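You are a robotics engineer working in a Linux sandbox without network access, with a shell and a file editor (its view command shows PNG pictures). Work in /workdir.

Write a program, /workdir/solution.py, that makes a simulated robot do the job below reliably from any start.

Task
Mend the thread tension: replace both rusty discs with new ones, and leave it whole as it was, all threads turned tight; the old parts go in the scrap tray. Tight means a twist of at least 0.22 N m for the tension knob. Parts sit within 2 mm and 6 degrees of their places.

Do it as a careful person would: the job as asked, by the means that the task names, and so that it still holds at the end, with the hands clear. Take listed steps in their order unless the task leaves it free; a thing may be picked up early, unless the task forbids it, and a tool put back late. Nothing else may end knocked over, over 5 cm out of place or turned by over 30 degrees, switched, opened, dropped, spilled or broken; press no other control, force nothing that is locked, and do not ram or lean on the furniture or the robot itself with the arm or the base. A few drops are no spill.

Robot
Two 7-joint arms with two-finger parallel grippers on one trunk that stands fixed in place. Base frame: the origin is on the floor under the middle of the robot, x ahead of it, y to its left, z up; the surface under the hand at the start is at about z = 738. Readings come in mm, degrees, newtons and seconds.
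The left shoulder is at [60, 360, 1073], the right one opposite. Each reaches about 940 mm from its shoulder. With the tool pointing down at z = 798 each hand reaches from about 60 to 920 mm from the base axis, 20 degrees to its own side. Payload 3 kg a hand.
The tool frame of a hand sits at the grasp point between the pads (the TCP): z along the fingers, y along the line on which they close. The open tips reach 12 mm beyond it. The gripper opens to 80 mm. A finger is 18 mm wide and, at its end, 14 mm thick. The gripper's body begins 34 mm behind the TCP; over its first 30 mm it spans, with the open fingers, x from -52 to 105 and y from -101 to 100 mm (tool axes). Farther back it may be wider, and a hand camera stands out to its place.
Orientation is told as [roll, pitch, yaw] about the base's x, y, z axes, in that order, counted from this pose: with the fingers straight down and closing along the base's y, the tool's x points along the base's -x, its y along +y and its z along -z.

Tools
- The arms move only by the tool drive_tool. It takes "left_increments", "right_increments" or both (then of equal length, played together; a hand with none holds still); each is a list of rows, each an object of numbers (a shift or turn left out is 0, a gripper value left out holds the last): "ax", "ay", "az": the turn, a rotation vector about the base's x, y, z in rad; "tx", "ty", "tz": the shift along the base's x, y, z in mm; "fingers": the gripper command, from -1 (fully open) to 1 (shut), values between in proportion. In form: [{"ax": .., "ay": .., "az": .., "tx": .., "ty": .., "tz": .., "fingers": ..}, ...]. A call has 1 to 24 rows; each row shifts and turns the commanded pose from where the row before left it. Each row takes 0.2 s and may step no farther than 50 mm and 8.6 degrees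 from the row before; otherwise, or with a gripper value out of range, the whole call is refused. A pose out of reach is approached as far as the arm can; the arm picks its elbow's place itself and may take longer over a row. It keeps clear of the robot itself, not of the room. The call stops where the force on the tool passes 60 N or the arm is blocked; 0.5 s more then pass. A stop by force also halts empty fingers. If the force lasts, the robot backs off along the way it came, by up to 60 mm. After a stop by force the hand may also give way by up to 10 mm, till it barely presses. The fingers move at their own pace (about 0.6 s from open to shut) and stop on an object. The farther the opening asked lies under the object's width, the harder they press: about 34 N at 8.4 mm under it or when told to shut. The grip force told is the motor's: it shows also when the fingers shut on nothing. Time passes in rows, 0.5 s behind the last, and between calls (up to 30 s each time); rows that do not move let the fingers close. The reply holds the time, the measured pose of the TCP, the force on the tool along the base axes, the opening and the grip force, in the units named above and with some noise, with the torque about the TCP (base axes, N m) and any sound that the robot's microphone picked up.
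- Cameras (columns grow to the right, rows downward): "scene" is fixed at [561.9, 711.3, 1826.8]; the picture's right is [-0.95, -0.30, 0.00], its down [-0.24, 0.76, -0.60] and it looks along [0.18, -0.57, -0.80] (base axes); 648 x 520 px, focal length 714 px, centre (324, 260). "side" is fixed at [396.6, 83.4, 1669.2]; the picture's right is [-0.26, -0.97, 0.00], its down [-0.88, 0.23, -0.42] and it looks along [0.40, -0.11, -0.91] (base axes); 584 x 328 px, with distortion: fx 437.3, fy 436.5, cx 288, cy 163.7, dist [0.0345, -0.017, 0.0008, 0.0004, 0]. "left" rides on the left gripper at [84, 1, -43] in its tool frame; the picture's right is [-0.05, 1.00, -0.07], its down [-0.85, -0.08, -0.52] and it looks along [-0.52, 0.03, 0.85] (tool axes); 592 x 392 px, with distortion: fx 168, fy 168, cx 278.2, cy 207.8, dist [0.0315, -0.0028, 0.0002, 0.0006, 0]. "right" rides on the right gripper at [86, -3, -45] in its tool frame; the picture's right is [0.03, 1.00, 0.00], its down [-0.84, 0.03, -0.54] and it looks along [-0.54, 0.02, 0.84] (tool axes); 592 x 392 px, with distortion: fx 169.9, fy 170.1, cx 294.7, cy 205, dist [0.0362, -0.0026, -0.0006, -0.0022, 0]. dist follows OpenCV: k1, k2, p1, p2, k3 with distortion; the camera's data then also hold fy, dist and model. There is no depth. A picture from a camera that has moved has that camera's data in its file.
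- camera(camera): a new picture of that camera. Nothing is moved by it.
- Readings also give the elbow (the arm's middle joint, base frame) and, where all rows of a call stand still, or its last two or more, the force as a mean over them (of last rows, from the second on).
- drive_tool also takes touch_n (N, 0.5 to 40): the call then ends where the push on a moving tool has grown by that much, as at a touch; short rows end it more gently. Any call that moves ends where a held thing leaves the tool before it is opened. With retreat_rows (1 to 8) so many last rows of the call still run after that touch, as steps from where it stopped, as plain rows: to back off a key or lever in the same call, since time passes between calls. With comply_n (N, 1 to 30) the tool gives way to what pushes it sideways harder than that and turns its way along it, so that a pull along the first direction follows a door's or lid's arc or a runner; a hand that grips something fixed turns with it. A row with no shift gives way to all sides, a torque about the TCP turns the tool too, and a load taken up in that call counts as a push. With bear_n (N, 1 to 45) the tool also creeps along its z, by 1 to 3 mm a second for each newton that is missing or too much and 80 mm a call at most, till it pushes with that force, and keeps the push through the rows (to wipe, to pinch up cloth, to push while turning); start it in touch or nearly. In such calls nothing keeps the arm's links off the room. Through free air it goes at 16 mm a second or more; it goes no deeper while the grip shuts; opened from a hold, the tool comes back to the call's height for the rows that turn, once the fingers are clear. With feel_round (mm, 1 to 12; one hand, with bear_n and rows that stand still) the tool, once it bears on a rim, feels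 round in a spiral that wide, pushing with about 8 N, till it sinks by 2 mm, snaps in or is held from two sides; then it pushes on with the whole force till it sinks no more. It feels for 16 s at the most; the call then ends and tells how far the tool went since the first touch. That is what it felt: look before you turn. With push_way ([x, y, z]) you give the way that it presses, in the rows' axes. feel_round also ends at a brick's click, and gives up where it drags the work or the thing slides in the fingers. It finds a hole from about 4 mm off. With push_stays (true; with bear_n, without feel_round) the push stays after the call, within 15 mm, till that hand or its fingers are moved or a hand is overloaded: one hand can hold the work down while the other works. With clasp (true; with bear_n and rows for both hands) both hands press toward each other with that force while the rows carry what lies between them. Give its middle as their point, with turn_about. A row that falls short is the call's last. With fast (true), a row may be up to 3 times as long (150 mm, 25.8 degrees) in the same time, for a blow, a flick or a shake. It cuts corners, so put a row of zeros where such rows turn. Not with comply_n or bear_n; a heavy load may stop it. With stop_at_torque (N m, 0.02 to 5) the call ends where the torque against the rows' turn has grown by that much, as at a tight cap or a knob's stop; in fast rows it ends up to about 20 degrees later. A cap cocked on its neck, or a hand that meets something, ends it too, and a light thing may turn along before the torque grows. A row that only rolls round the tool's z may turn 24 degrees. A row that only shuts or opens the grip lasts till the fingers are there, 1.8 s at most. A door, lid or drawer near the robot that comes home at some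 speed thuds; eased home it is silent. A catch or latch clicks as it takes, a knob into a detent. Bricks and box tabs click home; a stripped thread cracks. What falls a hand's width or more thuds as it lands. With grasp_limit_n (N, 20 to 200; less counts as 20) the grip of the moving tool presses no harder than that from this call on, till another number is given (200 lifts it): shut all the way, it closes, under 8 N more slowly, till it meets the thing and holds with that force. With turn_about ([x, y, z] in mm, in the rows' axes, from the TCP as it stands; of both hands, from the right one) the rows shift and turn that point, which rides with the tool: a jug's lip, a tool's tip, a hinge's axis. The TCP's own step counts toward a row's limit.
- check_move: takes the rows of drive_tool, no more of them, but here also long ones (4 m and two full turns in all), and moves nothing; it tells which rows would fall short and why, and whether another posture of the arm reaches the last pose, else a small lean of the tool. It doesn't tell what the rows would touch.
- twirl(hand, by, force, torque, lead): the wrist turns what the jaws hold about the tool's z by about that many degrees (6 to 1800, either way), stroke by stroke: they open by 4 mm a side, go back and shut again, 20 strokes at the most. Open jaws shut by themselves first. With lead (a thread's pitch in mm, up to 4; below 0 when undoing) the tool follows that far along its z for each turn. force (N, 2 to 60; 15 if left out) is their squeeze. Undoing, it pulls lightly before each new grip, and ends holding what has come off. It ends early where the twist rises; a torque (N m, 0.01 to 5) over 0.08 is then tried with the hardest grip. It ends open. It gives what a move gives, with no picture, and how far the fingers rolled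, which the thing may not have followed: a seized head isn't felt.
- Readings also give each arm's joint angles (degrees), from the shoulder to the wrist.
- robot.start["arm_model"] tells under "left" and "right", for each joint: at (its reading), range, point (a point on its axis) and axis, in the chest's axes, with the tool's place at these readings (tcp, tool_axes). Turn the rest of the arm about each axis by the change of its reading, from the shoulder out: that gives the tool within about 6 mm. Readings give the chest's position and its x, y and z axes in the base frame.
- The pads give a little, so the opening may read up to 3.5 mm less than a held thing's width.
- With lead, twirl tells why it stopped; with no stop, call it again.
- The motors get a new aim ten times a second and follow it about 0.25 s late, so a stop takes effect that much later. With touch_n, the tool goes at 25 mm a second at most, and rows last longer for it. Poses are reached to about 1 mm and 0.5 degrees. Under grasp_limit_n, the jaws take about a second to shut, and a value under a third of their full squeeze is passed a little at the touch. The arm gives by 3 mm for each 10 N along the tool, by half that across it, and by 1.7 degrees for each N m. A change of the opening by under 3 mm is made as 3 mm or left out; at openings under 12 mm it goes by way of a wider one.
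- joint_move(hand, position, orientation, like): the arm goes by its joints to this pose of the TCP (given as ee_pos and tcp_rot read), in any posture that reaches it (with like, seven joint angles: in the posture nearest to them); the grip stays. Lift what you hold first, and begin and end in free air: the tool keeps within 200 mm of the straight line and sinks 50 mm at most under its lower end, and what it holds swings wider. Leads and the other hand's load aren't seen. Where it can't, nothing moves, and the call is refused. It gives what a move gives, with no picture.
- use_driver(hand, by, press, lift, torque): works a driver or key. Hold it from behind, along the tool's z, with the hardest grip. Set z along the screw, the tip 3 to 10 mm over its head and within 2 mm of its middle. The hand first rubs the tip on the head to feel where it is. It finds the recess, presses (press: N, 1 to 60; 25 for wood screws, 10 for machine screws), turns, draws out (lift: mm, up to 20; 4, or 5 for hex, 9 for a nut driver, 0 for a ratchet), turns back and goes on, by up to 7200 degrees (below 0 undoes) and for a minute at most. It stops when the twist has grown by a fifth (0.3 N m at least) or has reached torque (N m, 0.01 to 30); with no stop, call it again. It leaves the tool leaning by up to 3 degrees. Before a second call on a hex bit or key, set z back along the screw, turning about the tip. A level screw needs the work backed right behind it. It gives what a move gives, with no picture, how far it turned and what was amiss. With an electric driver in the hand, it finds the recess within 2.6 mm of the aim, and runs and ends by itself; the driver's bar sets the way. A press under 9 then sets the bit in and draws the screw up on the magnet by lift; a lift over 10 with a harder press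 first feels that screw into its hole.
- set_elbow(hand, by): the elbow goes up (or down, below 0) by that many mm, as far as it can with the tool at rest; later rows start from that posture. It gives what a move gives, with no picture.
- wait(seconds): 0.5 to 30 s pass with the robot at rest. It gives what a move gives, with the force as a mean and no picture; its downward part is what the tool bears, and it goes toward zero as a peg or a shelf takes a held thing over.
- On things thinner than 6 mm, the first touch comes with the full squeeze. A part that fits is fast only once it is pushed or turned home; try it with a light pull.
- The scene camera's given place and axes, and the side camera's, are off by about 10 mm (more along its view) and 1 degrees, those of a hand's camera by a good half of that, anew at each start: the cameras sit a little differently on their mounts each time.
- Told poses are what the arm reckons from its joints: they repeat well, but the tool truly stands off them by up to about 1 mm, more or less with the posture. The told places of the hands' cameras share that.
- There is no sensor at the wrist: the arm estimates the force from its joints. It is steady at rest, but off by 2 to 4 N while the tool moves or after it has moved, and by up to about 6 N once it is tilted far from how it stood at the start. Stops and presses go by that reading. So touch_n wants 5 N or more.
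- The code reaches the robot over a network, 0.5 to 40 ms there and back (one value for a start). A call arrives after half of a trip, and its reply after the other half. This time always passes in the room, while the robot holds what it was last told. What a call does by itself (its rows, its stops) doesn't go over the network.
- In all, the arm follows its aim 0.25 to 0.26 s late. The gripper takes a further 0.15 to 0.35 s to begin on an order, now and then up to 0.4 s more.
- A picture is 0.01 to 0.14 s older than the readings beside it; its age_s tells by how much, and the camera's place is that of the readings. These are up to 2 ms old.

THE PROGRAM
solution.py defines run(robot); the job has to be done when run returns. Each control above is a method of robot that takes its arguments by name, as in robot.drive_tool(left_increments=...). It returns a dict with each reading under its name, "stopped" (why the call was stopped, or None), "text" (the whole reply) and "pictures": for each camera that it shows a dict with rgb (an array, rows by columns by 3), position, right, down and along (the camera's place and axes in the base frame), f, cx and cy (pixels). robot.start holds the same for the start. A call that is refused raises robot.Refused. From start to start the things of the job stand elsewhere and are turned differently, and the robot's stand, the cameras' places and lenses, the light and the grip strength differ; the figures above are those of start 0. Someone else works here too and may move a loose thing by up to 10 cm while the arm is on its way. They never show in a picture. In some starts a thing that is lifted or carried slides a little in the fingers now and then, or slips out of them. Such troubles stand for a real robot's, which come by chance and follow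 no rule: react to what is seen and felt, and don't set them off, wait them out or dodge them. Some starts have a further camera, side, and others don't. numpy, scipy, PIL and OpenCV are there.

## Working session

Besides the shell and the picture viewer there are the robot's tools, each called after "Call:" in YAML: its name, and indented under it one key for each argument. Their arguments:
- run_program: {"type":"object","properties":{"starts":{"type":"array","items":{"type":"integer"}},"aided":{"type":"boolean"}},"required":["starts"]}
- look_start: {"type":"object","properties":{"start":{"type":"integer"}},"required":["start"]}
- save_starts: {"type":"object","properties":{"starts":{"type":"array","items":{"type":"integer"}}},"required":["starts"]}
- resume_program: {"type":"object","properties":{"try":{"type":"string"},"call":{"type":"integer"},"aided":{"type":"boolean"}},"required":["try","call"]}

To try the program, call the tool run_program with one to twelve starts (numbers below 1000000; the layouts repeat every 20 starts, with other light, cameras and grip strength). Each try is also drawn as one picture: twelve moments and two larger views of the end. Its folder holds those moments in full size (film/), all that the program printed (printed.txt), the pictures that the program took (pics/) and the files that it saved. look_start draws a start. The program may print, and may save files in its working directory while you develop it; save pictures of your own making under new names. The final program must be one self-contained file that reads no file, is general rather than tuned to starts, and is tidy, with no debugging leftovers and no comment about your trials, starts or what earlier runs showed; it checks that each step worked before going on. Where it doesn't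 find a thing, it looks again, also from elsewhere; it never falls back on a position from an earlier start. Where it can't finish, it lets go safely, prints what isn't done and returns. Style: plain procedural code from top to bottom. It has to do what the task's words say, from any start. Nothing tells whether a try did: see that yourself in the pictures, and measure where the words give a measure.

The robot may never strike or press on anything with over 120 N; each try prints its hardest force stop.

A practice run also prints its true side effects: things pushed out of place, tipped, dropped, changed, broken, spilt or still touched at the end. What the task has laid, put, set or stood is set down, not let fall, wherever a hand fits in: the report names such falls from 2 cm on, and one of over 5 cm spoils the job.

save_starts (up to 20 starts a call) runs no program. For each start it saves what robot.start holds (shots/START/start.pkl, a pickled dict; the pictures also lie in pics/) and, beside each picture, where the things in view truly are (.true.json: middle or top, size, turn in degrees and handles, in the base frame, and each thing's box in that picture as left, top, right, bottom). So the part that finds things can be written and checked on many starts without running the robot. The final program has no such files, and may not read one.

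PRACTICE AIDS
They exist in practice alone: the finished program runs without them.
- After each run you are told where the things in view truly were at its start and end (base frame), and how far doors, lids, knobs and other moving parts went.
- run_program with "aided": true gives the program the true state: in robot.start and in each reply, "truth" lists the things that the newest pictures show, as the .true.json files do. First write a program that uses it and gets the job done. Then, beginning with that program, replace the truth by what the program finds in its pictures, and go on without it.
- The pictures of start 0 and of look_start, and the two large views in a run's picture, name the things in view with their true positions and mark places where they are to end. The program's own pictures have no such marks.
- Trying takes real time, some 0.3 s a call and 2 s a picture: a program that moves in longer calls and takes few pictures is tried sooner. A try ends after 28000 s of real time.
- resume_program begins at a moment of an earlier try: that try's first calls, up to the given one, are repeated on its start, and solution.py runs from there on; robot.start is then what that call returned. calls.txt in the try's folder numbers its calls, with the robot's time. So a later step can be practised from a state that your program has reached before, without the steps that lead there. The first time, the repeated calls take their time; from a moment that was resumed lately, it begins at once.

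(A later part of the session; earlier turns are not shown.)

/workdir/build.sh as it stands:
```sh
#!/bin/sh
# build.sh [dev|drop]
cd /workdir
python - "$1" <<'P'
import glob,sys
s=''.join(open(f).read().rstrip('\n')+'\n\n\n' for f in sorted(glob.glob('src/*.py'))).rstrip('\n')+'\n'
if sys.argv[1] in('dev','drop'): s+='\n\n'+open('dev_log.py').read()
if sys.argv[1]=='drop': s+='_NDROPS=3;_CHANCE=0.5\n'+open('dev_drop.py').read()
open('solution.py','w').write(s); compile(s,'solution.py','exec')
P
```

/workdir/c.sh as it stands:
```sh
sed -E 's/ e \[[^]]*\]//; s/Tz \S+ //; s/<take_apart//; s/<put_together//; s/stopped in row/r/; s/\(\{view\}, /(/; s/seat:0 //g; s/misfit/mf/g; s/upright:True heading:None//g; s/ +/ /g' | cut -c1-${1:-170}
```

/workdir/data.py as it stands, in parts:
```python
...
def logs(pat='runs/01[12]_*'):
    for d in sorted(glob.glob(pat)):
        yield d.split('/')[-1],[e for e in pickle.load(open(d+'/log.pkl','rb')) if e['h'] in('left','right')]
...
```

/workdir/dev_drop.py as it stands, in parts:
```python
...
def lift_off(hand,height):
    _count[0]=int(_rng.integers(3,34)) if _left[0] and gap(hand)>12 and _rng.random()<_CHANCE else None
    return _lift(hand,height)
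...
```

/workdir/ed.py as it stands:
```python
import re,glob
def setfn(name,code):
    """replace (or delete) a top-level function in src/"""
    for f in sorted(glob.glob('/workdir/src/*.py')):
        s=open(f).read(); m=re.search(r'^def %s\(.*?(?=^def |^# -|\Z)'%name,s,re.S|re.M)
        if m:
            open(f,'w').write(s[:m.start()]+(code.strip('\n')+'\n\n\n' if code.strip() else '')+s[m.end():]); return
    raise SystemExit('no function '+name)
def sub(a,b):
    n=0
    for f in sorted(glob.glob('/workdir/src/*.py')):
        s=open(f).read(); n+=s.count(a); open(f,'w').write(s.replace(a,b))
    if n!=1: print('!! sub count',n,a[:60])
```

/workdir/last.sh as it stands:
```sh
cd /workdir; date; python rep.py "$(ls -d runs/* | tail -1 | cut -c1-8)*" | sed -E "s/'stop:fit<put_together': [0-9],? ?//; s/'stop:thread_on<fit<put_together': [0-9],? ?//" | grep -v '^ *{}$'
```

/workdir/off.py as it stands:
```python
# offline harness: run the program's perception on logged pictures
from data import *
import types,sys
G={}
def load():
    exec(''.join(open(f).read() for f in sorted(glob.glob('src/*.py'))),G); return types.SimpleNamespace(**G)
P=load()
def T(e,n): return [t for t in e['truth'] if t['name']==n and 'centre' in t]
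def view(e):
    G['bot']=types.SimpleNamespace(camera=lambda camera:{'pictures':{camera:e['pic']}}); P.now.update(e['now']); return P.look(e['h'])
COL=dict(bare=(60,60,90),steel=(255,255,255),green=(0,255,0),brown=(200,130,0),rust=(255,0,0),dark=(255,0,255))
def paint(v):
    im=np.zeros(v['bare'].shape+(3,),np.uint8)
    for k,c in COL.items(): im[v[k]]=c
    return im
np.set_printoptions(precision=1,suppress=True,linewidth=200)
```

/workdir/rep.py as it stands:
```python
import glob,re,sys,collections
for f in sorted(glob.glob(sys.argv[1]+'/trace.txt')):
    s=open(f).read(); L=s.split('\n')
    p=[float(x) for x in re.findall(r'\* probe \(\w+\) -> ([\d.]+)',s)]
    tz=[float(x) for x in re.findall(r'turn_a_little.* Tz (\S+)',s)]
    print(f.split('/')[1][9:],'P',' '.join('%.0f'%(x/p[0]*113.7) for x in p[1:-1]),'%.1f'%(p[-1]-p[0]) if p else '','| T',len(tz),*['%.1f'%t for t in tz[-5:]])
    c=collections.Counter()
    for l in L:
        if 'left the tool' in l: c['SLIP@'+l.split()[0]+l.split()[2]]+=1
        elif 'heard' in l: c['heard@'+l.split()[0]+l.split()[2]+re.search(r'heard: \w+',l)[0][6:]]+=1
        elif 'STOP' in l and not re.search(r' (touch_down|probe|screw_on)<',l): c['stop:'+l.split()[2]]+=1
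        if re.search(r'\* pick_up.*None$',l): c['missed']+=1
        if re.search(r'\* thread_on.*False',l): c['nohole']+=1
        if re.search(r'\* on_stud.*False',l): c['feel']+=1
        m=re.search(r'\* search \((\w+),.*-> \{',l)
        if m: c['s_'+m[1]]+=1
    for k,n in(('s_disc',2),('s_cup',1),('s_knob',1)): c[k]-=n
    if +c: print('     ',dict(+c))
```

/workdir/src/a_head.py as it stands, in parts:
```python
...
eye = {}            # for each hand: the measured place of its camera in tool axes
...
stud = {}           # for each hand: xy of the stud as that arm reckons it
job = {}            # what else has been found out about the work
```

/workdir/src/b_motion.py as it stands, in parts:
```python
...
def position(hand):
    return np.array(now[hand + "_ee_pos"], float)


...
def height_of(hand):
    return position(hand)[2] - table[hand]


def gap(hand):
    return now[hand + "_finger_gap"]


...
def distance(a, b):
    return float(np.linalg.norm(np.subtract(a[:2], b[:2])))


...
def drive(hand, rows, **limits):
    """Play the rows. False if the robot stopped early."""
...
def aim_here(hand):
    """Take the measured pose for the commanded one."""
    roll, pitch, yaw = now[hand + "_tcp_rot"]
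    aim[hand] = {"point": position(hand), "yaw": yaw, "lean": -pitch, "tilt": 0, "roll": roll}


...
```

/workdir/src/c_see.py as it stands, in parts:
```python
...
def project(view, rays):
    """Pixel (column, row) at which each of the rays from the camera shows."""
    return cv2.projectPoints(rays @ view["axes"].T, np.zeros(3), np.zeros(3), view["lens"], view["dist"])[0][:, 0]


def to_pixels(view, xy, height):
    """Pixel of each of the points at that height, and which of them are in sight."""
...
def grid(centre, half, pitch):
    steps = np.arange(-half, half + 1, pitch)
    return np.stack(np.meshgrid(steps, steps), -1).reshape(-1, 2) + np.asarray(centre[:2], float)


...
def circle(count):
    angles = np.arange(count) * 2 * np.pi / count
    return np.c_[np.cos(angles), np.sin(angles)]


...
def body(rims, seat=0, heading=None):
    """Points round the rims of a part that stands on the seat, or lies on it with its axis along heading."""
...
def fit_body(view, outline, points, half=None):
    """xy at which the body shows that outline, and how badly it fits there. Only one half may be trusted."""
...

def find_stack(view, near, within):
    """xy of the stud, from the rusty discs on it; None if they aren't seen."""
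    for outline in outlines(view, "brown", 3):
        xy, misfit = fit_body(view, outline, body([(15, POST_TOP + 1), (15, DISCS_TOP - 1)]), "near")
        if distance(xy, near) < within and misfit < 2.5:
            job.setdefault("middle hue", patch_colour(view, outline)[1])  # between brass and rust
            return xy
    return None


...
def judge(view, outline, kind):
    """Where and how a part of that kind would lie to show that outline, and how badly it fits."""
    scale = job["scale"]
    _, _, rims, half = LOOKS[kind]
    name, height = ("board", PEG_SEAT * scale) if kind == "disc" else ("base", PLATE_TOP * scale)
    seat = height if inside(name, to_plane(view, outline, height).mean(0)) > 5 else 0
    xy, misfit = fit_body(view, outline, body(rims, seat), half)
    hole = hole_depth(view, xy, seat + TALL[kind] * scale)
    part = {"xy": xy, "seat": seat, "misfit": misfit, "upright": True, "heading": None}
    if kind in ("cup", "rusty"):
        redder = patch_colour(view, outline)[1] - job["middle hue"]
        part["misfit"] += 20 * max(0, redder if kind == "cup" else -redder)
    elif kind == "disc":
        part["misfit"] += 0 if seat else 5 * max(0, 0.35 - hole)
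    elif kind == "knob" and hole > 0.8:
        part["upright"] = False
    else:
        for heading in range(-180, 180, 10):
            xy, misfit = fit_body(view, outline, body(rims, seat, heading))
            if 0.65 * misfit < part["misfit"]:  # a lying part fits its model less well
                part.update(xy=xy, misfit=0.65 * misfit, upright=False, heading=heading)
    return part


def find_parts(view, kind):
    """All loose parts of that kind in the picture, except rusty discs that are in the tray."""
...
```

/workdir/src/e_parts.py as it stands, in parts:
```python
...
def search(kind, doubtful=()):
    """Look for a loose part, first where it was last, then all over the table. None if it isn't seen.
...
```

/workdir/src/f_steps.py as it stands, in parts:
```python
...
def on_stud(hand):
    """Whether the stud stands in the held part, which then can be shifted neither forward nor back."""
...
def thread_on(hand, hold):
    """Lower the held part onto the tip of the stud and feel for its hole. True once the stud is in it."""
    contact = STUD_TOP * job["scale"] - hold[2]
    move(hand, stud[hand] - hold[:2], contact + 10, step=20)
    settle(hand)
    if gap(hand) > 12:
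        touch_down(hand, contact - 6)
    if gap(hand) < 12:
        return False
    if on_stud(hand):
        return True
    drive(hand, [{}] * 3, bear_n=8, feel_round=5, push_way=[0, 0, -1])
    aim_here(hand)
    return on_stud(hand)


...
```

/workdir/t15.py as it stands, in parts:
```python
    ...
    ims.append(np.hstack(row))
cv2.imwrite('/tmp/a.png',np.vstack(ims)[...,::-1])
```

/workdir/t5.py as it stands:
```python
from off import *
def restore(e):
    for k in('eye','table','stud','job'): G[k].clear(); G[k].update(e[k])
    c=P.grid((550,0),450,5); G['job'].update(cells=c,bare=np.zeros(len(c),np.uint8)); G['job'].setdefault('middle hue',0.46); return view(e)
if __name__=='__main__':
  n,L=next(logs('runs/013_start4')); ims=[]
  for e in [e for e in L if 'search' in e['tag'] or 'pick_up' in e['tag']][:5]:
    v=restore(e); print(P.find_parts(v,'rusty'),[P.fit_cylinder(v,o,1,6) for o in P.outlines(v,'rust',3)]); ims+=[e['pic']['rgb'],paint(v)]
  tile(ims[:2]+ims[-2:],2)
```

Call:
run_program:
  starts: [1,13,7]
  aided: true

```text
start 1: the program ran to its end; ended at 698 s after 424 calls; force stops 0; side effects: none; picture: runs/031_start1/film.png
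truly, at the start (base frame, mm): tension disc middle [834.0, -202.0, 756.0], turned -64.0 degrees; tension disc middle [846.0, -269.0, 756.0], turned -71.0 degrees; spring cup middle [782.0, 11.0, 805.0], turned -76.0 degrees; tension spring middle [782.0, 11.0, 818.0], turned -76.0 degrees; tension knob middle [782.0, 11.0, 843.0], turned 109.0 degrees; rusty disc middle [782.0, 11.0, 795.0], turned -76.0 degrees; rusty disc middle [782.0, 11.0, 799.0], turned -76.0 degrees; scrap tray top [706.0, 194.0, 739.0], turned -43.0 degrees; scrap tray middle [706.0, 194.0, 747.0], turned -43.0 degrees; peg board middle [840.0, -236.0, 749.0], turned -80.0 degrees
truly, at the end (base frame, mm): tension disc middle [783.0, 11.0, 795.0], turned -65.0 degrees; tension disc middle [782.0, 11.0, 799.0], turned -72.0 degrees; spring cup middle [782.0, 11.0, 805.0], turned -76.0 degrees; tension spring middle [782.0, 11.0, 817.0], turned -75.0 degrees; tension knob middle [782.0, 11.0, 841.0], turned 22.0 degrees; rusty disc middle [705.0, 187.0, 741.0], turned -50.0 degrees; rusty disc middle [704.0, 187.0, 745.0], turned -51.0 degrees; scrap tray top [706.0, 194.0, 739.0], turned -43.0 degrees

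start 13: the program ran to its end; ended at 851 s after 516 calls; force stops 0; side effects: none; picture: runs/031_start13/film.png
truly, at the start (base frame, mm): tension disc middle [770.0, -170.0, 759.0], turned -79.0 degrees; tension disc middle [762.0, -237.0, 759.0], turned -99.0 degrees; spring cup middle [767.0, -58.0, 808.0], turned -92.0 degrees; tension spring middle [767.0, -58.0, 821.0], turned -92.0 degrees; tension knob middle [767.0, -58.0, 844.0], turned -92.0 degrees; rusty disc middle [767.0, -58.0, 802.0], turned -92.0 degrees; scrap tray top [655.0, 173.0, 742.0], turned -65.0 degrees; scrap tray middle [655.0, 173.0, 750.0], turned -65.0 degrees; peg board middle [766.0, -203.0, 751.0], turned -97.0 degrees
truly, at the end (base frame, mm): tension disc middle [767.0, -58.0, 798.0], turned -112.0 degrees; tension disc middle [768.0, -58.0, 802.0], turned -100.0 degrees; spring cup middle [768.0, -58.0, 808.0], turned -92.0 degrees; tension spring middle [768.0, -58.0, 821.0], turned -107.0 degrees; tension knob middle [767.0, -58.0, 844.0], turned -86.0 degrees; rusty disc middle [660.0, 172.0, 744.0], turned -91.0 degrees; rusty disc middle [660.0, 173.0, 747.0], turned -93.0 degrees; scrap tray top [655.0, 173.0, 742.0], turned -65.0 degrees

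start 7: the program ran to its end; ended at 720 s after 435 calls; force stops 0; side effects: none; picture: runs/031_start7/film.png
truly, at the start (base frame, mm): tension disc middle [723.0, 148.0, 757.0], turned -58.0 degrees; tension disc middle [697.0, 216.0, 757.0], turned 120.0 degrees; spring cup middle [742.0, -100.0, 809.0], turned -91.0 degrees; tension spring middle [742.0, -100.0, 822.0], turned -91.0 degrees; tension knob middle [742.0, -100.0, 848.0], turned -118.0 degrees; rusty disc middle [742.0, -100.0, 798.0], turned -91.0 degrees; rusty disc middle [742.0, -100.0, 802.0], turned -91.0 degrees; scrap tray top [626.0, -251.0, 738.0], turned 52.0 degrees; peg board middle [709.0, 182.0, 749.0], turned 111.0 degrees; scrap tray middle [626.0, -251.0, 747.0], turned 52.0 degrees
truly, at the end (base frame, mm): tension disc middle [742.0, -101.0, 798.0], turned -58.0 degrees; tension disc middle [742.0, -100.0, 802.0], turned 121.0 degrees; spring cup middle [741.0, -100.0, 809.0], turned -93.0 degrees; tension spring middle [741.0, -100.0, 822.0], turned -91.0 degrees; tension knob middle [742.0, -100.0, 847.0], turned -166.0 degrees; rusty disc middle [623.0, -244.0, 740.0], turned -116.0 degrees; rusty disc middle [625.0, -244.0, 745.0], turned -115.0 degrees; scrap tray top [626.0, -251.0, 738.0], turned 52.0 degrees; scrap tray middle [626.0, -251.0, 747.0], turned 52.0 degrees
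```

```bash
sh /workdir/last.sh; cd /workdir; for s in 13; do grep -E 'unscrew' runs/031_start$s/trace.txt | head -10 | cut -c1-150 | sed 's/<take_off_knob//; s/<take_apart//'; done
```

```text
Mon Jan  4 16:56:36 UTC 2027
1 P 91 63 56 60 63 91 118 -1.5 | T 14 0.8 0.7 0.9 0.8 0.9
13 P 92 64 56 60 64 92 119 0.2 | T 56 0.9 0.7 0.8 0.8 0.8
      {'s_disc': 1, 'SLIP@412.1lift_off<pick_up<fetch': 1, 'missed': 1}
7 P 91 63 56 60 64 91 118 -0.7 | T 24 0.1 0.0 0.1 0.5 0.6
72.0   l travel<unscrew 8 [766.9 -57.3 152.9] e [0.1 0.1 0.2] [-0.2, -8.2, 0.1] F [0.6, 1.0, 0.4] Tz 0.0 g 47.6
73.5   l unscrew 5 [766.8 -57.4 152.7] e [0. 0. 0.] [7.9, 0.0, -90.2] F [0.6, -0.2, 0.1] Tz 0.04 g 47.6
75.9   l unscrew 9 [766.7 -57.3 109.3] e [-0.1  0.1 -0.1] [7.8, 0.0, -89.8] F [-0.3, 0.3, 0.9] Tz 0.14 g 47.6
77.4   l set_fingers<unscrew 3 [766.9 -57.3 109.2] e [ 0.1  0.1 -0.2] [7.8, 0.0, -89.8] F [2.9, -2.0, 0.9] Tz 0.2 g 30.4
80.1   l unscrew 11 [767.  -57.7 111.1] e [ 0.2 -0.3  1.2] [-7.0, 0.2, 90.5] F [11.7, -4.9, -0.3] Tz -0.11 g 30.3
80.9   l unscrew 1 [767.  -57.7 111.1] e [ 0.  -0.2  1.2] [-7.0, 0.3, 90.5] F [9.8, -3.7, 1.7] Tz -0.12 g 30.3
83.2   l set_fingers<unscrew 3 [767.  -57.7 111.2] e [ 0.  -0.2  1.3] [-7.0, 0.3, 90.8] F [1.4, 0.5, 1.9] Tz -0.1 g 43.2
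85.5   l unscrew 9 [766.8 -57.  110.4] e [-0.2  0.5  0.5] [7.9, -0.2, -90.2] F [-0.9, 1.7, 0.2] Tz -0.19 g 43.2
87.2   l set_fingers<unscrew 3 [767.1 -57.9 109.8] e [ 0.1 -0.4 -0.1] [7.7, -0.1, -90.0] F [2.5, -0.3, 0.4] Tz -0.16 g 30.4
90.0   l unscrew 11 [767. -57. 112.] e [0.  0.5 1.6] [-7.1, 0.0, 90.5] F [5.4, -0.4, 0.7] Tz 0.17 g 29.6
```

```bash
cd /workdir && ./build.sh dev; cp -r src src_031; sed -i 's/if _left\[0\] and gap(hand)>12 and _rng/if _left[0] and gap(hand)>12 and (not _ONLY or holding(hand,_ONLY)) and _rng/' dev_drop.py; (echo "_NDROPS=2;_CHANCE=0.8;_ONLY='cup'"; cat dev_drop.py) >> solution.py; sed -i "s/_NDROPS=3;_CHANCE=0.5/_NDROPS=3;_CHANCE=0.5;_ONLY=None/" build.sh; sed -i 's/_rng.integers(3,34)/_rng.integers(6,20)+(12 if height>100 else 0)/' solution.py; tail -18 solution.py | head -7
```

```text
    finally: _pk.dump(_LOG,open('log.pkl','wb')); _t('* end',_short({k:v for k,v in job.items() if k in('scale','knob top')}),_short(eye),_short(table),_short(stud))
_NDROPS=2;_CHANCE=0.8;_ONLY='cup'
_rng=np.random.default_rng(); _left=[_NDROPS]; _count=[None]
_lift=lift_off
def lift_off(hand,height):
    _count[0]=int(_rng.integers(6,20)+(12 if height>100 else 0)) if _left[0] and gap(hand)>12 and (not _ONLY or holding(hand,_ONLY)) and _rng.random()<_CHANCE else None
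    return _lift(hand,height)
```

Call:
run_program:
  starts: [203,205,208,209,212,214,215,218]
  aided: true

```text
start 203: the program ran to its end; ended at 722 s after 434 calls; force stops 0; side effects: none; picture: runs/032_start203/film.png
truly, at the start (base frame, mm): tension disc middle [697.0, -162.0, 759.0], turned -56.0 degrees; tension disc middle [747.0, -215.0, 759.0], turned -63.0 degrees; spring cup middle [728.0, 58.0, 811.0], turned -79.0 degrees; tension spring middle [728.0, 58.0, 824.0], turned -79.0 degrees; tension knob middle [728.0, 58.0, 849.0], turned -79.0 degrees; rusty disc middle [728.0, 58.0, 800.0], turned -79.0 degrees; rusty disc middle [728.0, 58.0, 804.0], turned -79.0 degrees; scrap tray top [590.0, 205.0, 740.0], turned -74.0 degrees; scrap tray middle [590.0, 205.0, 747.0], turned -74.0 degrees; peg board middle [722.0, -189.0, 750.0], turned -47.0 degrees
truly, at the end (base frame, mm): tension disc middle [729.0, 58.0, 800.0], turned -56.0 degrees; tension disc middle [729.0, 58.0, 804.0], turned -63.0 degrees; spring cup middle [729.0, 58.0, 811.0], turned -78.0 degrees; tension spring middle [729.0, 58.0, 824.0], turned -82.0 degrees; tension knob middle [728.0, 58.0, 849.0], turned -82.0 degrees; rusty disc middle [596.0, 204.0, 742.0], turned -79.0 degrees; rusty disc middle [596.0, 204.0, 746.0], turned -80.0 degrees; scrap tray top [591.0, 204.0, 740.0], turned -74.0 degrees; scrap tray middle [591.0, 204.0, 747.0], turned -74.0 degrees

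start 205: the program ran to its end; ended at 748 s after 473 calls; force stops 0; side effects: none; picture: runs/032_start205/film.png
truly, at the start (base frame, mm): tension disc middle [640.0, -269.0, 767.0], turned -65.0 degrees; tension disc middle [636.0, -335.0, 767.0], turned 93.0 degrees; spring cup middle [668.0, -106.0, 814.0], turned -96.0 degrees; tension spring middle [668.0, -106.0, 826.0], turned -96.0 degrees; tension knob middle [668.0, -106.0, 849.0], turned 157.0 degrees; rusty disc middle [668.0, -106.0, 804.0], turned -96.0 degrees; rusty disc middle [668.0, -106.0, 808.0], turned -96.0 degrees; scrap tray top [633.0, 74.0, 750.0], turned -112.0 degrees; peg board middle [638.0, -302.0, 759.0], turned -93.0 degrees; scrap tray middle [633.0, 74.0, 759.0], turned -112.0 degrees
truly, at the end (base frame, mm): tension disc middle [668.0, -105.0, 804.0], turned -73.0 degrees; tension disc middle [668.0, -105.0, 808.0], turned 94.0 degrees; spring cup middle [668.0, -105.0, 814.0], turned -148.0 degrees; tension spring middle [668.0, -105.0, 826.0], turned -174.0 degrees; tension knob middle [668.0, -106.0, 849.0], turned -131.0 degrees; rusty disc middle [638.0, 74.0, 752.0], turned -97.0 degrees; rusty disc middle [639.0, 74.0, 756.0], turned -96.0 degrees; scrap tray top [633.0, 76.0, 750.0], turned -112.0 degrees; peg board middle [638.0, -304.0, 759.0], turned -93.0 degrees

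start 208: the program ran to its end; ended at 912 s after 564 calls; force stops 0; side effects: none; picture: runs/032_start208/film.png
truly, at the start (base frame, mm): tension disc middle [803.0, -116.0, 770.0], turned -132.0 degrees; tension disc middle [781.0, -186.0, 770.0], turned 68.0 degrees; spring cup middle [721.0, 28.0, 822.0], turned -79.0 degrees; tension spring middle [721.0, 28.0, 835.0], turned -79.0 degrees; tension knob middle [721.0, 28.0, 860.0], turned -79.0 degrees; rusty disc middle [721.0, 28.0, 811.0], turned -79.0 degrees; rusty disc middle [721.0, 28.0, 815.0], turned -79.0 degrees; scrap tray top [739.0, 283.0, 751.0], turned -56.0 degrees; scrap tray middle [739.0, 283.0, 759.0], turned -56.0 degrees; peg board middle [792.0, -152.0, 762.0], turned -107.0 degrees
truly, at the end (base frame, mm): tension disc middle [721.0, 28.0, 811.0], turned -133.0 degrees; tension disc middle [721.0, 28.0, 815.0], turned 67.0 degrees; spring cup middle [721.0, 28.0, 822.0], turned -77.0 degrees; tension spring middle [721.0, 28.0, 835.0], turned 54.0 degrees; tension knob middle [721.0, 28.0, 860.0], turned -40.0 degrees; rusty disc middle [741.0, 282.0, 753.0], turned -79.0 degrees; rusty disc middle [742.0, 282.0, 757.0], turned -79.0 degrees; scrap tray top [741.0, 282.0, 751.0], turned -56.0 degrees

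start 209: the program ran to its end; ended at 769 s after 477 calls; force stops 0; side effects: none; picture: runs/032_start209/film.png
truly, at the start (base frame, mm): tension disc middle [654.0, 55.0, 761.0], turned 69.0 degrees; tension disc middle [629.0, -9.0, 761.0], turned 82.0 degrees; spring cup middle [714.0, 165.0, 810.0], turned -78.0 degrees; tension spring middle [714.0, 165.0, 823.0], turned -78.0 degrees; tension knob middle [714.0, 165.0, 847.0], turned -36.0 degrees; rusty disc middle [714.0, 165.0, 800.0], turned -78.0 degrees; rusty disc middle [714.0, 165.0, 804.0], turned -78.0 degrees; scrap tray top [600.0, 322.0, 743.0], turned -104.0 degrees; scrap tray middle [600.0, 322.0, 751.0], turned -104.0 degrees; peg board middle [641.0, 23.0, 753.0], turned -111.0 degrees
truly, at the end (base frame, mm): tension disc middle [715.0, 165.0, 804.0], turned 61.0 degrees; tension disc middle [715.0, 165.0, 800.0], turned 91.0 degrees; spring cup middle [715.0, 165.0, 810.0], turned -45.0 degrees; tension spring middle [715.0, 165.0, 823.0], turned -128.0 degrees; tension knob middle [714.0, 165.0, 846.0], turned -132.0 degrees; rusty disc middle [604.0, 321.0, 745.0], turned -78.0 degrees; rusty disc middle [604.0, 322.0, 749.0], turned -77.0 degrees; scrap tray top [600.0, 322.0, 743.0], turned -104.0 degrees; scrap tray middle [600.0, 322.0, 751.0], turned -104.0 degrees

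start 212: the program ran to its end; ended at 920 s after 575 calls; force stops 0; side effects: none; picture: runs/032_start212/film.png
truly, at the start (base frame, mm): tension disc middle [582.0, -275.0, 756.0], turned -78.0 degrees; tension disc middle [610.0, -338.0, 756.0], turned 131.0 degrees; spring cup middle [659.0, -76.0, 805.0], turned -94.0 degrees; tension spring middle [659.0, -76.0, 817.0], turned -94.0 degrees; tension knob middle [659.0, -76.0, 842.0], turned -48.0 degrees; rusty disc middle [659.0, -76.0, 795.0], turned -94.0 degrees; rusty disc middle [659.0, -76.0, 799.0], turned -94.0 degrees; scrap tray top [610.0, 116.0, 738.0], turned -132.0 degrees; scrap tray middle [610.0, 116.0, 746.0], turned -132.0 degrees; peg board middle [596.0, -306.0, 748.0], turned -66.0 degrees; leaflet middle [833.0, -22.0, 864.0], turned -93.0 degrees
truly, at the end (base frame, mm): tension disc middle [659.0, -76.0, 795.0], turned -80.0 degrees; tension disc middle [659.0, -76.0, 799.0], turned 130.0 degrees; spring cup middle [659.0, -76.0, 805.0], turned -97.0 degrees; tension spring middle [660.0, -76.0, 817.0], turned -36.0 degrees; tension knob middle [659.0, -76.0, 841.0], turned 139.0 degrees; rusty disc middle [615.0, 117.0, 740.0], turned -95.0 degrees; rusty disc middle [615.0, 117.0, 744.0], turned -93.0 degrees; scrap tray top [611.0, 118.0, 738.0], turned -132.0 degrees; peg board middle [596.0, -307.0, 748.0], turned -67.0 degrees

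start 214: the program ran to its end; ended at 736 s after 432 calls; force stops 0; side effects: none; picture: runs/032_start214/film.png
truly, at the start (base frame, mm): tension disc middle [590.0, -239.0, 761.0], turned -129.0 degrees; tension disc middle [556.0, -301.0, 761.0], turned 86.0 degrees; spring cup middle [616.0, 22.0, 813.0], turned -89.0 degrees; tension spring middle [616.0, 22.0, 825.0], turned -89.0 degrees; tension knob middle [616.0, 22.0, 852.0], turned 58.0 degrees; rusty disc middle [616.0, 22.0, 802.0], turned -89.0 degrees; rusty disc middle [616.0, 22.0, 806.0], turned -89.0 degrees; scrap tray top [482.0, 229.0, 742.0], turned -58.0 degrees; peg board middle [573.0, -270.0, 753.0], turned -118.0 degrees; scrap tray middle [482.0, 229.0, 751.0], turned -58.0 degrees
truly, at the end (base frame, mm): tension disc middle [616.0, 22.0, 802.0], turned -129.0 degrees; tension disc middle [616.0, 22.0, 806.0], turned 85.0 degrees; spring cup middle [616.0, 22.0, 813.0], turned -80.0 degrees; tension spring middle [668.0, 68.0, 752.0], turned 42.0 degrees; tension knob middle [435.0, 100.0, 750.0], turned 149.0 degrees; rusty disc middle [486.0, 227.0, 745.0], turned -89.0 degrees; rusty disc middle [487.0, 227.0, 749.0], turned -89.0 degrees; scrap tray top [482.0, 229.0, 742.0], turned -58.0 degrees; scrap tray middle [482.0, 229.0, 751.0], turned -58.0 degrees; peg board middle [573.0, -270.0, 753.0], turned -118.0 degrees
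Stopped: the spring was not found
Not done: the tension is not whole and tight with two new discs.

start 215: the program ran to its end; ended at 701 s after 446 calls; force stops 0; side effects: none; picture: runs/032_start215/film.png
truly, at the start (base frame, mm): tension disc middle [719.0, -237.0, 770.0], turned -79.0 degrees; tension disc middle [735.0, -299.0, 770.0], turned 94.0 degrees; spring cup middle [637.0, -71.0, 817.0], turned -87.0 degrees; tension spring middle [637.0, -71.0, 828.0], turned -87.0 degrees; tension knob middle [637.0, -71.0, 852.0], turned 59.0 degrees; rusty disc middle [637.0, -71.0, 807.0], turned -87.0 degrees; rusty disc middle [637.0, -71.0, 811.0], turned -87.0 degrees; scrap tray top [549.0, 189.0, 753.0], turned -122.0 degrees; scrap tray middle [549.0, 189.0, 762.0], turned -122.0 degrees; leaflet middle [895.0, 45.0, 872.0], turned -77.0 degrees
truly, at the end (base frame, mm): tension disc middle [638.0, -71.0, 811.0], turned -80.0 degrees; tension disc middle [638.0, -71.0, 807.0], turned 94.0 degrees; spring cup middle [638.0, -71.0, 817.0], turned -87.0 degrees; tension spring middle [638.0, -71.0, 828.0], turned -85.0 degrees; tension knob middle [637.0, -71.0, 851.0], turned -94.0 degrees; rusty disc middle [554.0, 189.0, 755.0], turned -86.0 degrees; rusty disc middle [554.0, 189.0, 759.0], turned -87.0 degrees; scrap tray top [550.0, 189.0, 753.0], turned -122.0 degrees; scrap tray middle [550.0, 189.0, 762.0], turned -122.0 degrees

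start 218: the program ran to its end; ended at 769 s after 481 calls; force stops 0; side effects: none; picture: runs/032_start218/film.png
truly, at the start (base frame, mm): tension disc middle [582.0, -224.0, 756.0], turned -52.0 degrees; tension disc middle [613.0, -292.0, 756.0], turned 96.0 degrees; spring cup middle [674.0, -66.0, 810.0], turned -84.0 degrees; tension spring middle [674.0, -66.0, 823.0], turned -84.0 degrees; tension knob middle [674.0, -66.0, 851.0], turned -146.0 degrees; rusty disc middle [674.0, -66.0, 798.0], turned -84.0 degrees; rusty disc middle [674.0, -66.0, 803.0], turned -84.0 degrees; scrap tray top [634.0, 147.0, 736.0], turned -104.0 degrees; scrap tray middle [634.0, 147.0, 744.0], turned -104.0 degrees; peg board middle [598.0, -258.0, 747.0], turned -65.0 degrees; leaflet middle [899.0, -25.0, 859.0], turned -89.0 degrees
truly, at the end (base frame, mm): tension disc middle [674.0, -66.0, 798.0], turned -52.0 degrees; tension disc middle [675.0, -66.0, 803.0], turned 94.0 degrees; spring cup middle [675.0, -67.0, 809.0], turned -84.0 degrees; tension spring middle [675.0, -66.0, 823.0], turned -83.0 degrees; tension knob middle [674.0, -66.0, 849.0], turned -42.0 degrees; rusty disc middle [639.0, 148.0, 738.0], turned -84.0 degrees; rusty disc middle [639.0, 148.0, 742.0], turned -84.0 degrees; scrap tray top [634.0, 148.0, 736.0], turned -104.0 degrees; peg board middle [598.0, -258.0, 747.0], turned -65.0 degrees
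```

```bash
sh /workdir/last.sh | cut -c1-260
```

```text
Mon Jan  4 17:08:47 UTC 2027
203 P 92 64 56 60 64 92 119 0.3 | T 12 0.5 0.4 0.6 0.8 0.8
      {'SLIP@242.5DROP': 1, 'heard@244.0set_down<set_aside<take_off_cup thud': 1}
205 P 91 63 56 60 63 63 72 91 118 -0.5 | T 16 0.0 0.3 0.8 0.6 0.9
      {'SLIP@201.6DROP': 1, 'heard@204.3travel<carry<set_aside thud': 1, 's_cup': 1, 'SLIP@399.2DROP': 1, 'heard@401.7travel<carry<fit thud': 1, 's_spring': 2}
208 P 92 64 56 60 64 64 72 92 120 0.2 | T 30 0.1 0.2 0.3 0.5 0.6
      {'SLIP@248.8DROP': 1, 'heard@251.9travel<carry<set_aside thud': 1, 's_cup': 1, 'SLIP@471.6DROP': 1, 's_spring': 2, 'feel': 1, }
209 P 91 63 56 60 63 63 71 91 119 -1.0 | T 15 0.2 0.4 0.5 0.7 0.8
      {'SLIP@229.6DROP': 1, 'heard@230.9settle<travel<carry thud': 1, 's_cup': 1, 'SLIP@428.7DROP': 1, 's_spring': 1, }
212 P 91 63 56 60 63 63 71 91 118 -0.9 | T 14 0.6 0.7 0.8 0.2 0.9
      {'SLIP@214.4DROP': 1, 'heard@215.9set_down<set_aside<take_off_cup thud': 1, 's_cup': 1, 'SLIP@425.1DROP': 1, 'heard@427.2travel<carry<fit thud': 1, 's_spring': 5, 'missed': 1}
214 P 91 63 56 60 63 63 71 72 -46.1 | T 0
      {'SLIP@233.9DROP': 1, 'heard@236.4travel<carry<set_aside thud': 1, 's_cup': 2, 'missed': 2, 'SLIP@477.1DROP': 1, 'heard@478.7travel<carry<fit thud': 1, 's_spring': 3, 'feel': 2, 'heard@628.7set_fingers<let_go<fit thud': 1}
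215 P 91 63 56 60 63 63 91 117 -1.3 | T 30 0.2 0.5 0.7 0.5 0.4
      {'SLIP@203.4DROP': 1, 'heard@206.0travel<carry<set_aside thud': 1, 's_cup': 1, 'SLIP@394.5DROP': 1, 'heard@396.2travel<carry<fit thud': 1, }
218 P 91 63 56 59 63 63 91 118 -1.8 | T 30 0.2 0.3 -0.0 0.1 0.5
      {'SLIP@225.3DROP': 1, 'heard@227.3set_down<set_aside<take_off_cup thud': 1, 'feel': 1, 's_cup': 1, 'SLIP@443.9DROP': 1}
```

```bash
cd /workdir && awk '$1>=575 && $1<=630' runs/032_start214/trace.txt | grep -vE 'settle|park|find_parts|travel|# pic' | sed 's/<fetch<fit//' | sh c.sh 175 | tail -26; python - <<'EOF'
from t5 import *
for s in (205,208,209,212,214):
  n,L=next(logs(f'runs/032_start{s}'))
  for i,e in enumerate(L):
    if e['tag'].startswith('look_closely'):
        t=T(e,'tension spring'); v=restore(e)
        for f in P.find_parts(v,'spring'):
            if t and abs(P.gap(e['h'])-34)<3: print(s,i,t[0]['centre'],t[0]['tilt'],f['xy']-t[0]['centre'][:2],f['heading'],round(f['misfit'],2))
EOF
```

```text
584.5 l touch_down<pick_up<fetch 11 [483. -69.6 11.9] [-0.1, 0.0, 0.3] F [-0.6, 0.7, 1.0] g 34.9 STOP r 8 (left hand): the force on the tool changed by as much
585.3 l touch_down<pick_up<fetch 1 [482.7 -69.7 18.6] [-0.2, -0.1, 0.3] F [-0.6, 0.8, -0.4] g 34.9
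587.1 l touch_down<pick_up<fetch 10 [482.8 -70.2 11.8] [-0.1, 0.0, 0.3] F [-0.9, 0.8, 0.5] g 34.9 STOP r 6 (left hand): the force on the tool changed by as much
587.8 l pick_up 1 [482.8 -70.2 11.9] [-0.2, -0.1, 0.3] F [-0.9, 0.8, 0.4] g 34.9
589.4 l set_fingers<pick_up<fetch 3 [482.9 -70.1 12.2] [-0.2, -0.1, 0.3] F [-0.5, 0.9, -0.2] g 19.2
590.7 l lift_off<lift_off<pick_up 4 [482.9 -69.3 32.2] [-0.2, -0.1, 0.3] F [-0.5, 1.0, 0.3] g 19.2
590.7 * lift_off (left, 32.20) -> True
590.7 * pick_up (left, spring, {xy:[482.9 -69.8] mf:1.04 }, 0, 0) -> [ 0. 0. -12.2]
590.7 * fetch (spring, {left:0 right:90}) -> (left, [ 0. 0. -12.2])
598.2 l thread_on<fit 2 [615.6 22.4 133.7] [-0.2, -0.1, -0.2] F [-0.4, 1.5, 1.0] g 19.2
600.9 l touch_down<thread_on<fit 8 [615.9 22.9 123.7] [-0.2, -0.1, -0.2] F [0.4, 1.5, 1.1] g 19.2 STOP r 7 (left hand): the force on the tool changed by as much
601.7 l touch_down<thread_on<fit 1 [615.7 23. 130.1] [-0.2, -0.1, -0.2] F [0.3, 0.4, 0.2] g 19.2
603.6 l touch_down<thread_on<fit 8 [615.9 22.7 123.4] [-0.2, -0.1, -0.2] F [-0.2, 0.1, 0.3] g 19.2 STOP r 7 (left hand): the force on the tool changed by as much
604.5 l on_stud<thread_on<fit 2 [618. 22.5 123.6] [-0.2, 0.0, -0.2] F [-0.4, -0.1, 0.9] g 19.2
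605.5 l on_stud<thread_on<fit 2 [613.1 22.8 124. ] [-0.2, -0.1, -0.2] F [-0.4, 0.1, 0.4] g 19.2
606.2 l on_stud<thread_on<fit 1 [615.2 22.9 123.5] [-0.2, -0.1, -0.2] F [-0.5, 0.2, 0.0] g 19.2
606.2 * on_stud (left) -> False
623.4 l thread_on<fit 3 [611. 19. 123.4] [-0.4, -0.4, 0.1] F [1.0, -6.6, 10.6] g 19.2 the left tool went since the first touch: [-4.4, -3.7, -0.2]
624.3 l on_stud<thread_on<fit 2 [611.2 19.1 123.5] [0.1, -0.2, 0.4] F [-4.5, -6.3, 11.5] g 19.2
625.3 l on_stud<thread_on<fit 2 [609.3 21.1 123.4] [0.2, -0.5, 0.6] F [3.3, -2.4, 10.5] g 19.2
626.0 l on_stud<thread_on<fit 1 [609.3 21.2 123.4] [0.3, -0.4, 0.5] F [-0.8, -1.2, 12.0] g 19.2
626.0 * on_stud (left) -> True
626.0 * thread_on (left, [ 0. 0. -12.2]) -> True
627.1 l fit 14 [608.8 22.2 123.5] [0.3, -0.4, 0.5] F [0.0, 0.4, 1.1] g 19.2 STOP r 3 (left hand): the force on the tool changed by as much
628.7 l set_fingers<let_go<fit 3 [608.6 23.1 123.5] [0.7, -0.3, 0.5] F [0.1, 0.6, 0.6] g 32.0 heard: thud
629.6 l let_go<fit 2 [609. 23.4 157.9] [0.6, 0.2, 0.5] F [0.0, 0.3, 0.0] g 32.0
205 27 [573.0, -100.0, 756.0] 90 [-1.  -0.4] 10 1.61
208 32 [378.0, 45.0, 758.0] 90 [-1.2  1.3] 0 1.14
212 28 [544.0, -127.0, 744.0] 90 [ 76.1 183.1] -150 2.98
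212 28 [544.0, -127.0, 744.0] 90 [1.7 0.7] -40 1.88
212 31 [479.0, -156.0, 747.0] 180 [ 1.9 -0.8] -170 2.3
212 36 [480.0, -150.0, 744.0] 90 [-0.1  0.5] 110 1.37
212 40 [433.0, -197.0, 747.0] 0 [-0.2  0.7] None 2.02
214 29 [441.0, -19.0, 749.0] 90 [ 0.2 -0.4] 80 1.35
214 31 [485.0, -70.0, 749.0] 90 [-2.1  0.2] None 1.04
214 33 [506.0, 32.0, 749.0] 90 [-2.  -0.4] None 1.07
```

```bash
cd /workdir && python - <<'EOF'
import glob,re
for f in sorted(glob.glob('runs/0[23]*/trace.txt')+glob.glob('runs/018*/trace.txt')):
    L=open(f).read().split('\n'); kind=None
    for i,l in enumerate(L):
        m=re.search(r'\* fetch \((\w+)',l)
        if m: kind=m[1]
        if 'since the first touch' in l:
            pos=lambda l:[float(x) for x in re.search(r'\[([^]]*)\]',l)[1].split()]
            j=max(k for k in range(i) if ' thread_on<' in L[k] and 'first touch' not in L[k] and '*' not in L[k])
            print(f.split('/')[1][:3],f.split('start')[1][:-10],kind,'below contact %.1f'%(pos(L[j])[2]-10-pos(L[i-2])[2]),'play %.1f'%(pos(L[i-4])[0]-pos(L[i-3])[0]),re.search(r'first touch: (\[[^]]*\])',l)[1],'sank %.1f'%(pos(L[i-2])[2]-pos(l)[2]),L[i+4][-5:])
from t5 import *
ims=[]
for s,I in ((205,[27,30]),(208,[32,35]),(209,[27]),(212,[28,31,36,40]),(214,[29,31,33])):
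  n,L=next(logs(f'runs/032_start{s}'))
  for i,e in enumerate(L):
    t=T(e,'tension spring')
    if not(e['tag'].startswith('look_closely') and t): continue
    v=restore(e); c=np.array(t[0]['centre'][:2])
    if P.distance(c+(P.eye[e['h']][0]-28,0),P.position(e['h']))>12: continue
    px=P.project(v,np.c_[P.grid(c,24,0.3)[:],np.full(len(P.grid(c,24,0.3)),12)]-v['place']); k=int(len(px)**.5)
    im=cv2.remap(e['pic']['rgb'],px.reshape(k,k,2).astype(np.float32),None,cv2.INTER_LINEAR)[:160,:160].copy()
    f=min(P.find_parts(v,'spring'),key=lambda f:P.distance(f['xy'],c))
    cv2.putText(im,'%d %d %s'%(s,t[0]['tilt'],f['heading']),(2,12),0,.4,(255,255,0)); ims.append(im)
while len(ims)%7: ims.append(ims[0]*0)
cv2.imwrite('/tmp/a.png',np.vstack([np.hstack(ims[i:i+7]) for i in range(0,len(ims),7)])[...,::-1])
EOF
```

```text
018 34 disc below contact 0.4 play 3.3 [0.3, 0.3, 0.0] sank 44.5  True
018 34 cup below contact 0.5 play 5.4 [-0.7, 0.1, -40.7] sank 41.6  True
018 40 disc below contact -1.8 play 4.7 [4.0, -0.6, -44.6] sank 44.5  True
018 40 disc below contact -0.6 play 4.5 [3.8, -0.3, -40.2] sank 40.1  True
018 40 knob below contact -0.1 play 4.6 [2.9, -0.1, -5.1] sank 5.0  True
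018 42 knob below contact -1.4 play 4.9 [4.3, 0.4, -5.1] sank 5.3  True
018 43 cup below contact -0.7 play 4.8 [-1.5, 0.2, 0.1] sank 41.2  True
018 46 knob below contact -0.7 play 5.3 [3.7, 0.0, -5.7] sank 5.8  True
018 48 disc below contact -3.5 play 4.7 [-9.6, -2.9, -0.1] sank 0.4 False
018 48 knob below contact -1.2 play 4.2 [3.9, -0.4, -5.2] sank 5.3  True
020 52 knob below contact 0.2 play 3.2 [-0.7, -0.6, 0.1] sank 3.7  True
020 56 disc below contact -0.9 play 4.9 [2.5, -0.6, -42.5] sank 42.3  True
020 59 disc below contact -1.3 play 4.6 [-0.7, -0.2, -42.5] sank 43.4  True
020 59 cup below contact -0.7 play 5.3 [-1.1, -0.3, -39.2] sank 39.2  True
020 60 cup below contact -3.6 play 4.0 [5.2, -0.7, -38.8] sank 38.5  True
020 60 knob below contact -4.1 play 4.4 [3.9, 0.4, -5.3] sank 5.3  True
023 73 disc below contact 0.0 play 3.6 [-0.6, -0.4, -42.3] sank 42.1  True
023 73 disc below contact -1.6 play 4.5 [-1.1, -0.9, -42.1] sank 42.1  True
023 73 cup below contact -1.0 play 4.9 [-1.4, -1.1, -39.7] sank 40.0  True
023 75 cup below contact -0.6 play 4.8 [-0.5, 0.0, -37.1] sank 38.1  True
026 78 disc below contact -1.7 play 4.3 [2.8, 0.2, -44.6] sank 44.3  True
026 85 disc below contact -1.6 play 4.8 [-1.2, -0.3, -44.1] sank 44.4  True
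029 91 disc below contact -1.0 play 4.8 [-1.0, -0.4, -44.7] sank 44.8  True
029 96 disc below contact -1.7 play 4.5 [-0.8, 0.3, -41.1] sank 41.9  True
029 97 disc below contact -0.5 play 3.3 [-0.9, -0.7, 0.0] sank 43.7  True
032 208 spring below contact -0.0 play 3.4 [-1.5, 0.4, 0.1] sank 33.4  True
032 214 spring below contact 0.2 play 4.9 [-4.4, -3.7, -0.2] sank 0.1  True
032 214 spring below contact -1.8 play 5.1 [0.2, 5.7, -0.8] sank 0.6  True
032 218 disc below contact -1.6 play 4.1 [2.4, 0.3, -44.7] sank 44.9  True
```

View /tmp/a.png

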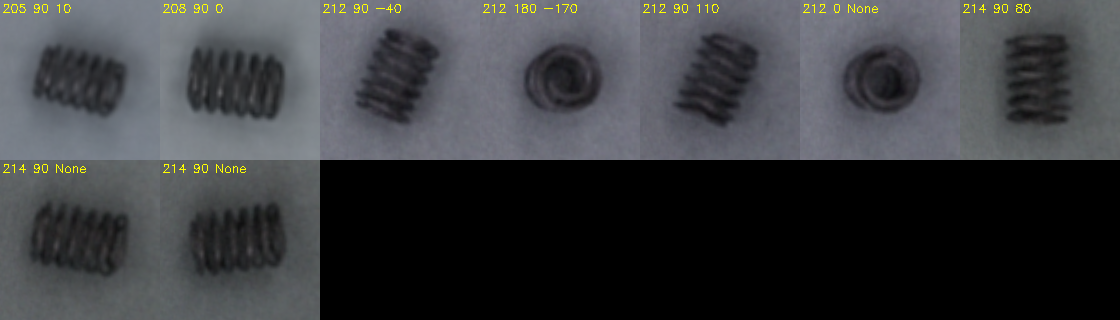

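```bash
cd /workdir && cat > e16.py <<'EOF'
from ed import *
sub('''def find_stack(view''','''def coil_heading(view, xy, height):
    """Direction of the axis of a spring that lies at xy, from the stripes of its coils; None if it stands."""
    spots = xy + np.vstack([radius * circle(48) for radius in range(2, 9)])
    slopes = 0
    for step in (1, 1j, -1, -1j):
        u, v = to_pixels(view, spots + (step.real, step.imag), height)[0].T
        slopes = slopes + step * view["light"][v, u]
    stripes = np.sum(slopes ** 2) / np.sum(abs(slopes) ** 2)
    job["_s"] = stripes
    return round(np.angle(stripes, deg=True) / 2, -1) if abs(stripes) > 0.4 else None


def find_stack(view''')
sub('''    drive(hand, [{}] * 3, bear_n=8, feel_round=5, push_way=[0, 0, -1])
    aim_here(hand)
    return on_stud(hand)''','''    contact = height_of(hand)
    drive(hand, [{}] * 3, bear_n=8, feel_round=5, push_way=[0, 0, -1])
    aim_here(hand)
    return height_of(hand) < contact - 2 and on_stud(hand)''')
sub('''    elif kind == "knob" and hole > 0.8:
''','''    elif kind == "spring":
        heading = coil_heading(view, xy, seat + 16)
        xy, misfit = fit_body(view, outline, body(rims, seat, heading))
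        part.update(xy=xy, misfit=0.65 * misfit, upright=heading is None, heading=heading)
    elif hole > 0.8:
''')
EOF
python e16.py; cat > t18.py <<'EOF'
from t5 import *
import glob
for d in sorted(glob.glob('runs/032*')+glob.glob('runs/03[3-9]*')):
  n,L=next(logs(d))
  for i,e in enumerate(L):
    t=T(e,'tension spring'); cup=T(e,'spring cup')
    if not e['stud'] or not t or not e['tag'].startswith(('look_closely','search')): continue
    c=np.array(t[0]['centre'][:2]); v=restore(e); F=P.find_parts(v,'spring')
    if P.distance(c,P.stud['left'])<8 or (cup and P.distance(c,cup[0]['centre'])<8): continue
    close=e['tag'].startswith('look_closely') and P.distance(c+(P.eye[e['h']][0]-28,0),P.position(e['h']))<12
    f=min(F,key=lambda f:P.distance(f['xy'],c),default=None); r=P.distance(c,v['place'])/v['place'][2]
    if f is None or P.distance(f['xy'],c)>15:
        if r<1.3: print(n[4:],i,'MISS r %.1f'%r,end=' | ')
        continue
    P.coil_heading(v,f['xy'],16); s=P.job.get('_s',0)
    if close: print('\n',n[4:],i,t[0]['tilt'],f['xy']-c,f['heading'],'mf %.1f coh %.2f ang %d'%(f['misfit'],abs(s),np.angle(s,deg=True)/2),len(F))
    else: print('%.1f'%f['misfit'],end=' ')
EOF
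python t18.py
```

```text
2.2 start205 13 MISS r 0.4 | start205 14 MISS r 0.8 | start205 16 MISS r 0.8 | start205 17 MISS r 1.0 | start205 18 MISS r 1.1 | 1.9 start205 20 MISS r 1.1 | start205 22 MISS r 1.0 | 2.5 2.6 0.7 2.4 
 start205 27 90 [-1.3 -0.4] None mf 1.2 coh 0.10 ang 80 1
start208 24 MISS r 1.0 | start208 25 MISS r 1.1 | start208 26 MISS r 0.8 | start208 27 MISS r 0.5 | start208 28 MISS r 1.2 | start208 29 MISS r 0.6 | start208 30 MISS r 1.2 | start208 31 MISS r 0.9 | 
 start208 32 90 [-1.   0.9] 10.0 mf 1.2 coh 0.51 ang 11 1
2.7 2.0 2.4 
 start212 28 90 [-0.  1.] None mf 1.4 coh 0.15 ang 19 1
2.7 
 start212 31 180 [0.9 0.6] None mf 1.5 coh 0.28 ang -54 1
start212 35 MISS r 0.5 | 
 start212 36 90 [-2.   0.4] None mf 1.1 coh 0.36 ang -54 1
start212 38 MISS r 0.6 | 1.1 
 start212 40 0 [-0.2  0.7] None mf 1.3 coh 0.14 ang -31 1
1.0 1.0 0.7 
 start214 29 90 [ 0.2 -0.4] 80.0 mf 1.3 coh 0.40 ang 83 1
2.7 
 start214 31 90 [-2.1  0.2] None mf 0.7 coh 0.30 ang 29 1
1.6 
 start214 33 90 [-0.7 -1.3] 0.0 mf 1.4 coh 0.40 ang 8 1
start214 34 MISS r 0.8 | start214 35 MISS r 0.9 | start214 36 MISS r 0.9 | start214 37 MISS r 1.3 | start214 38 MISS r 1.2 | 
```

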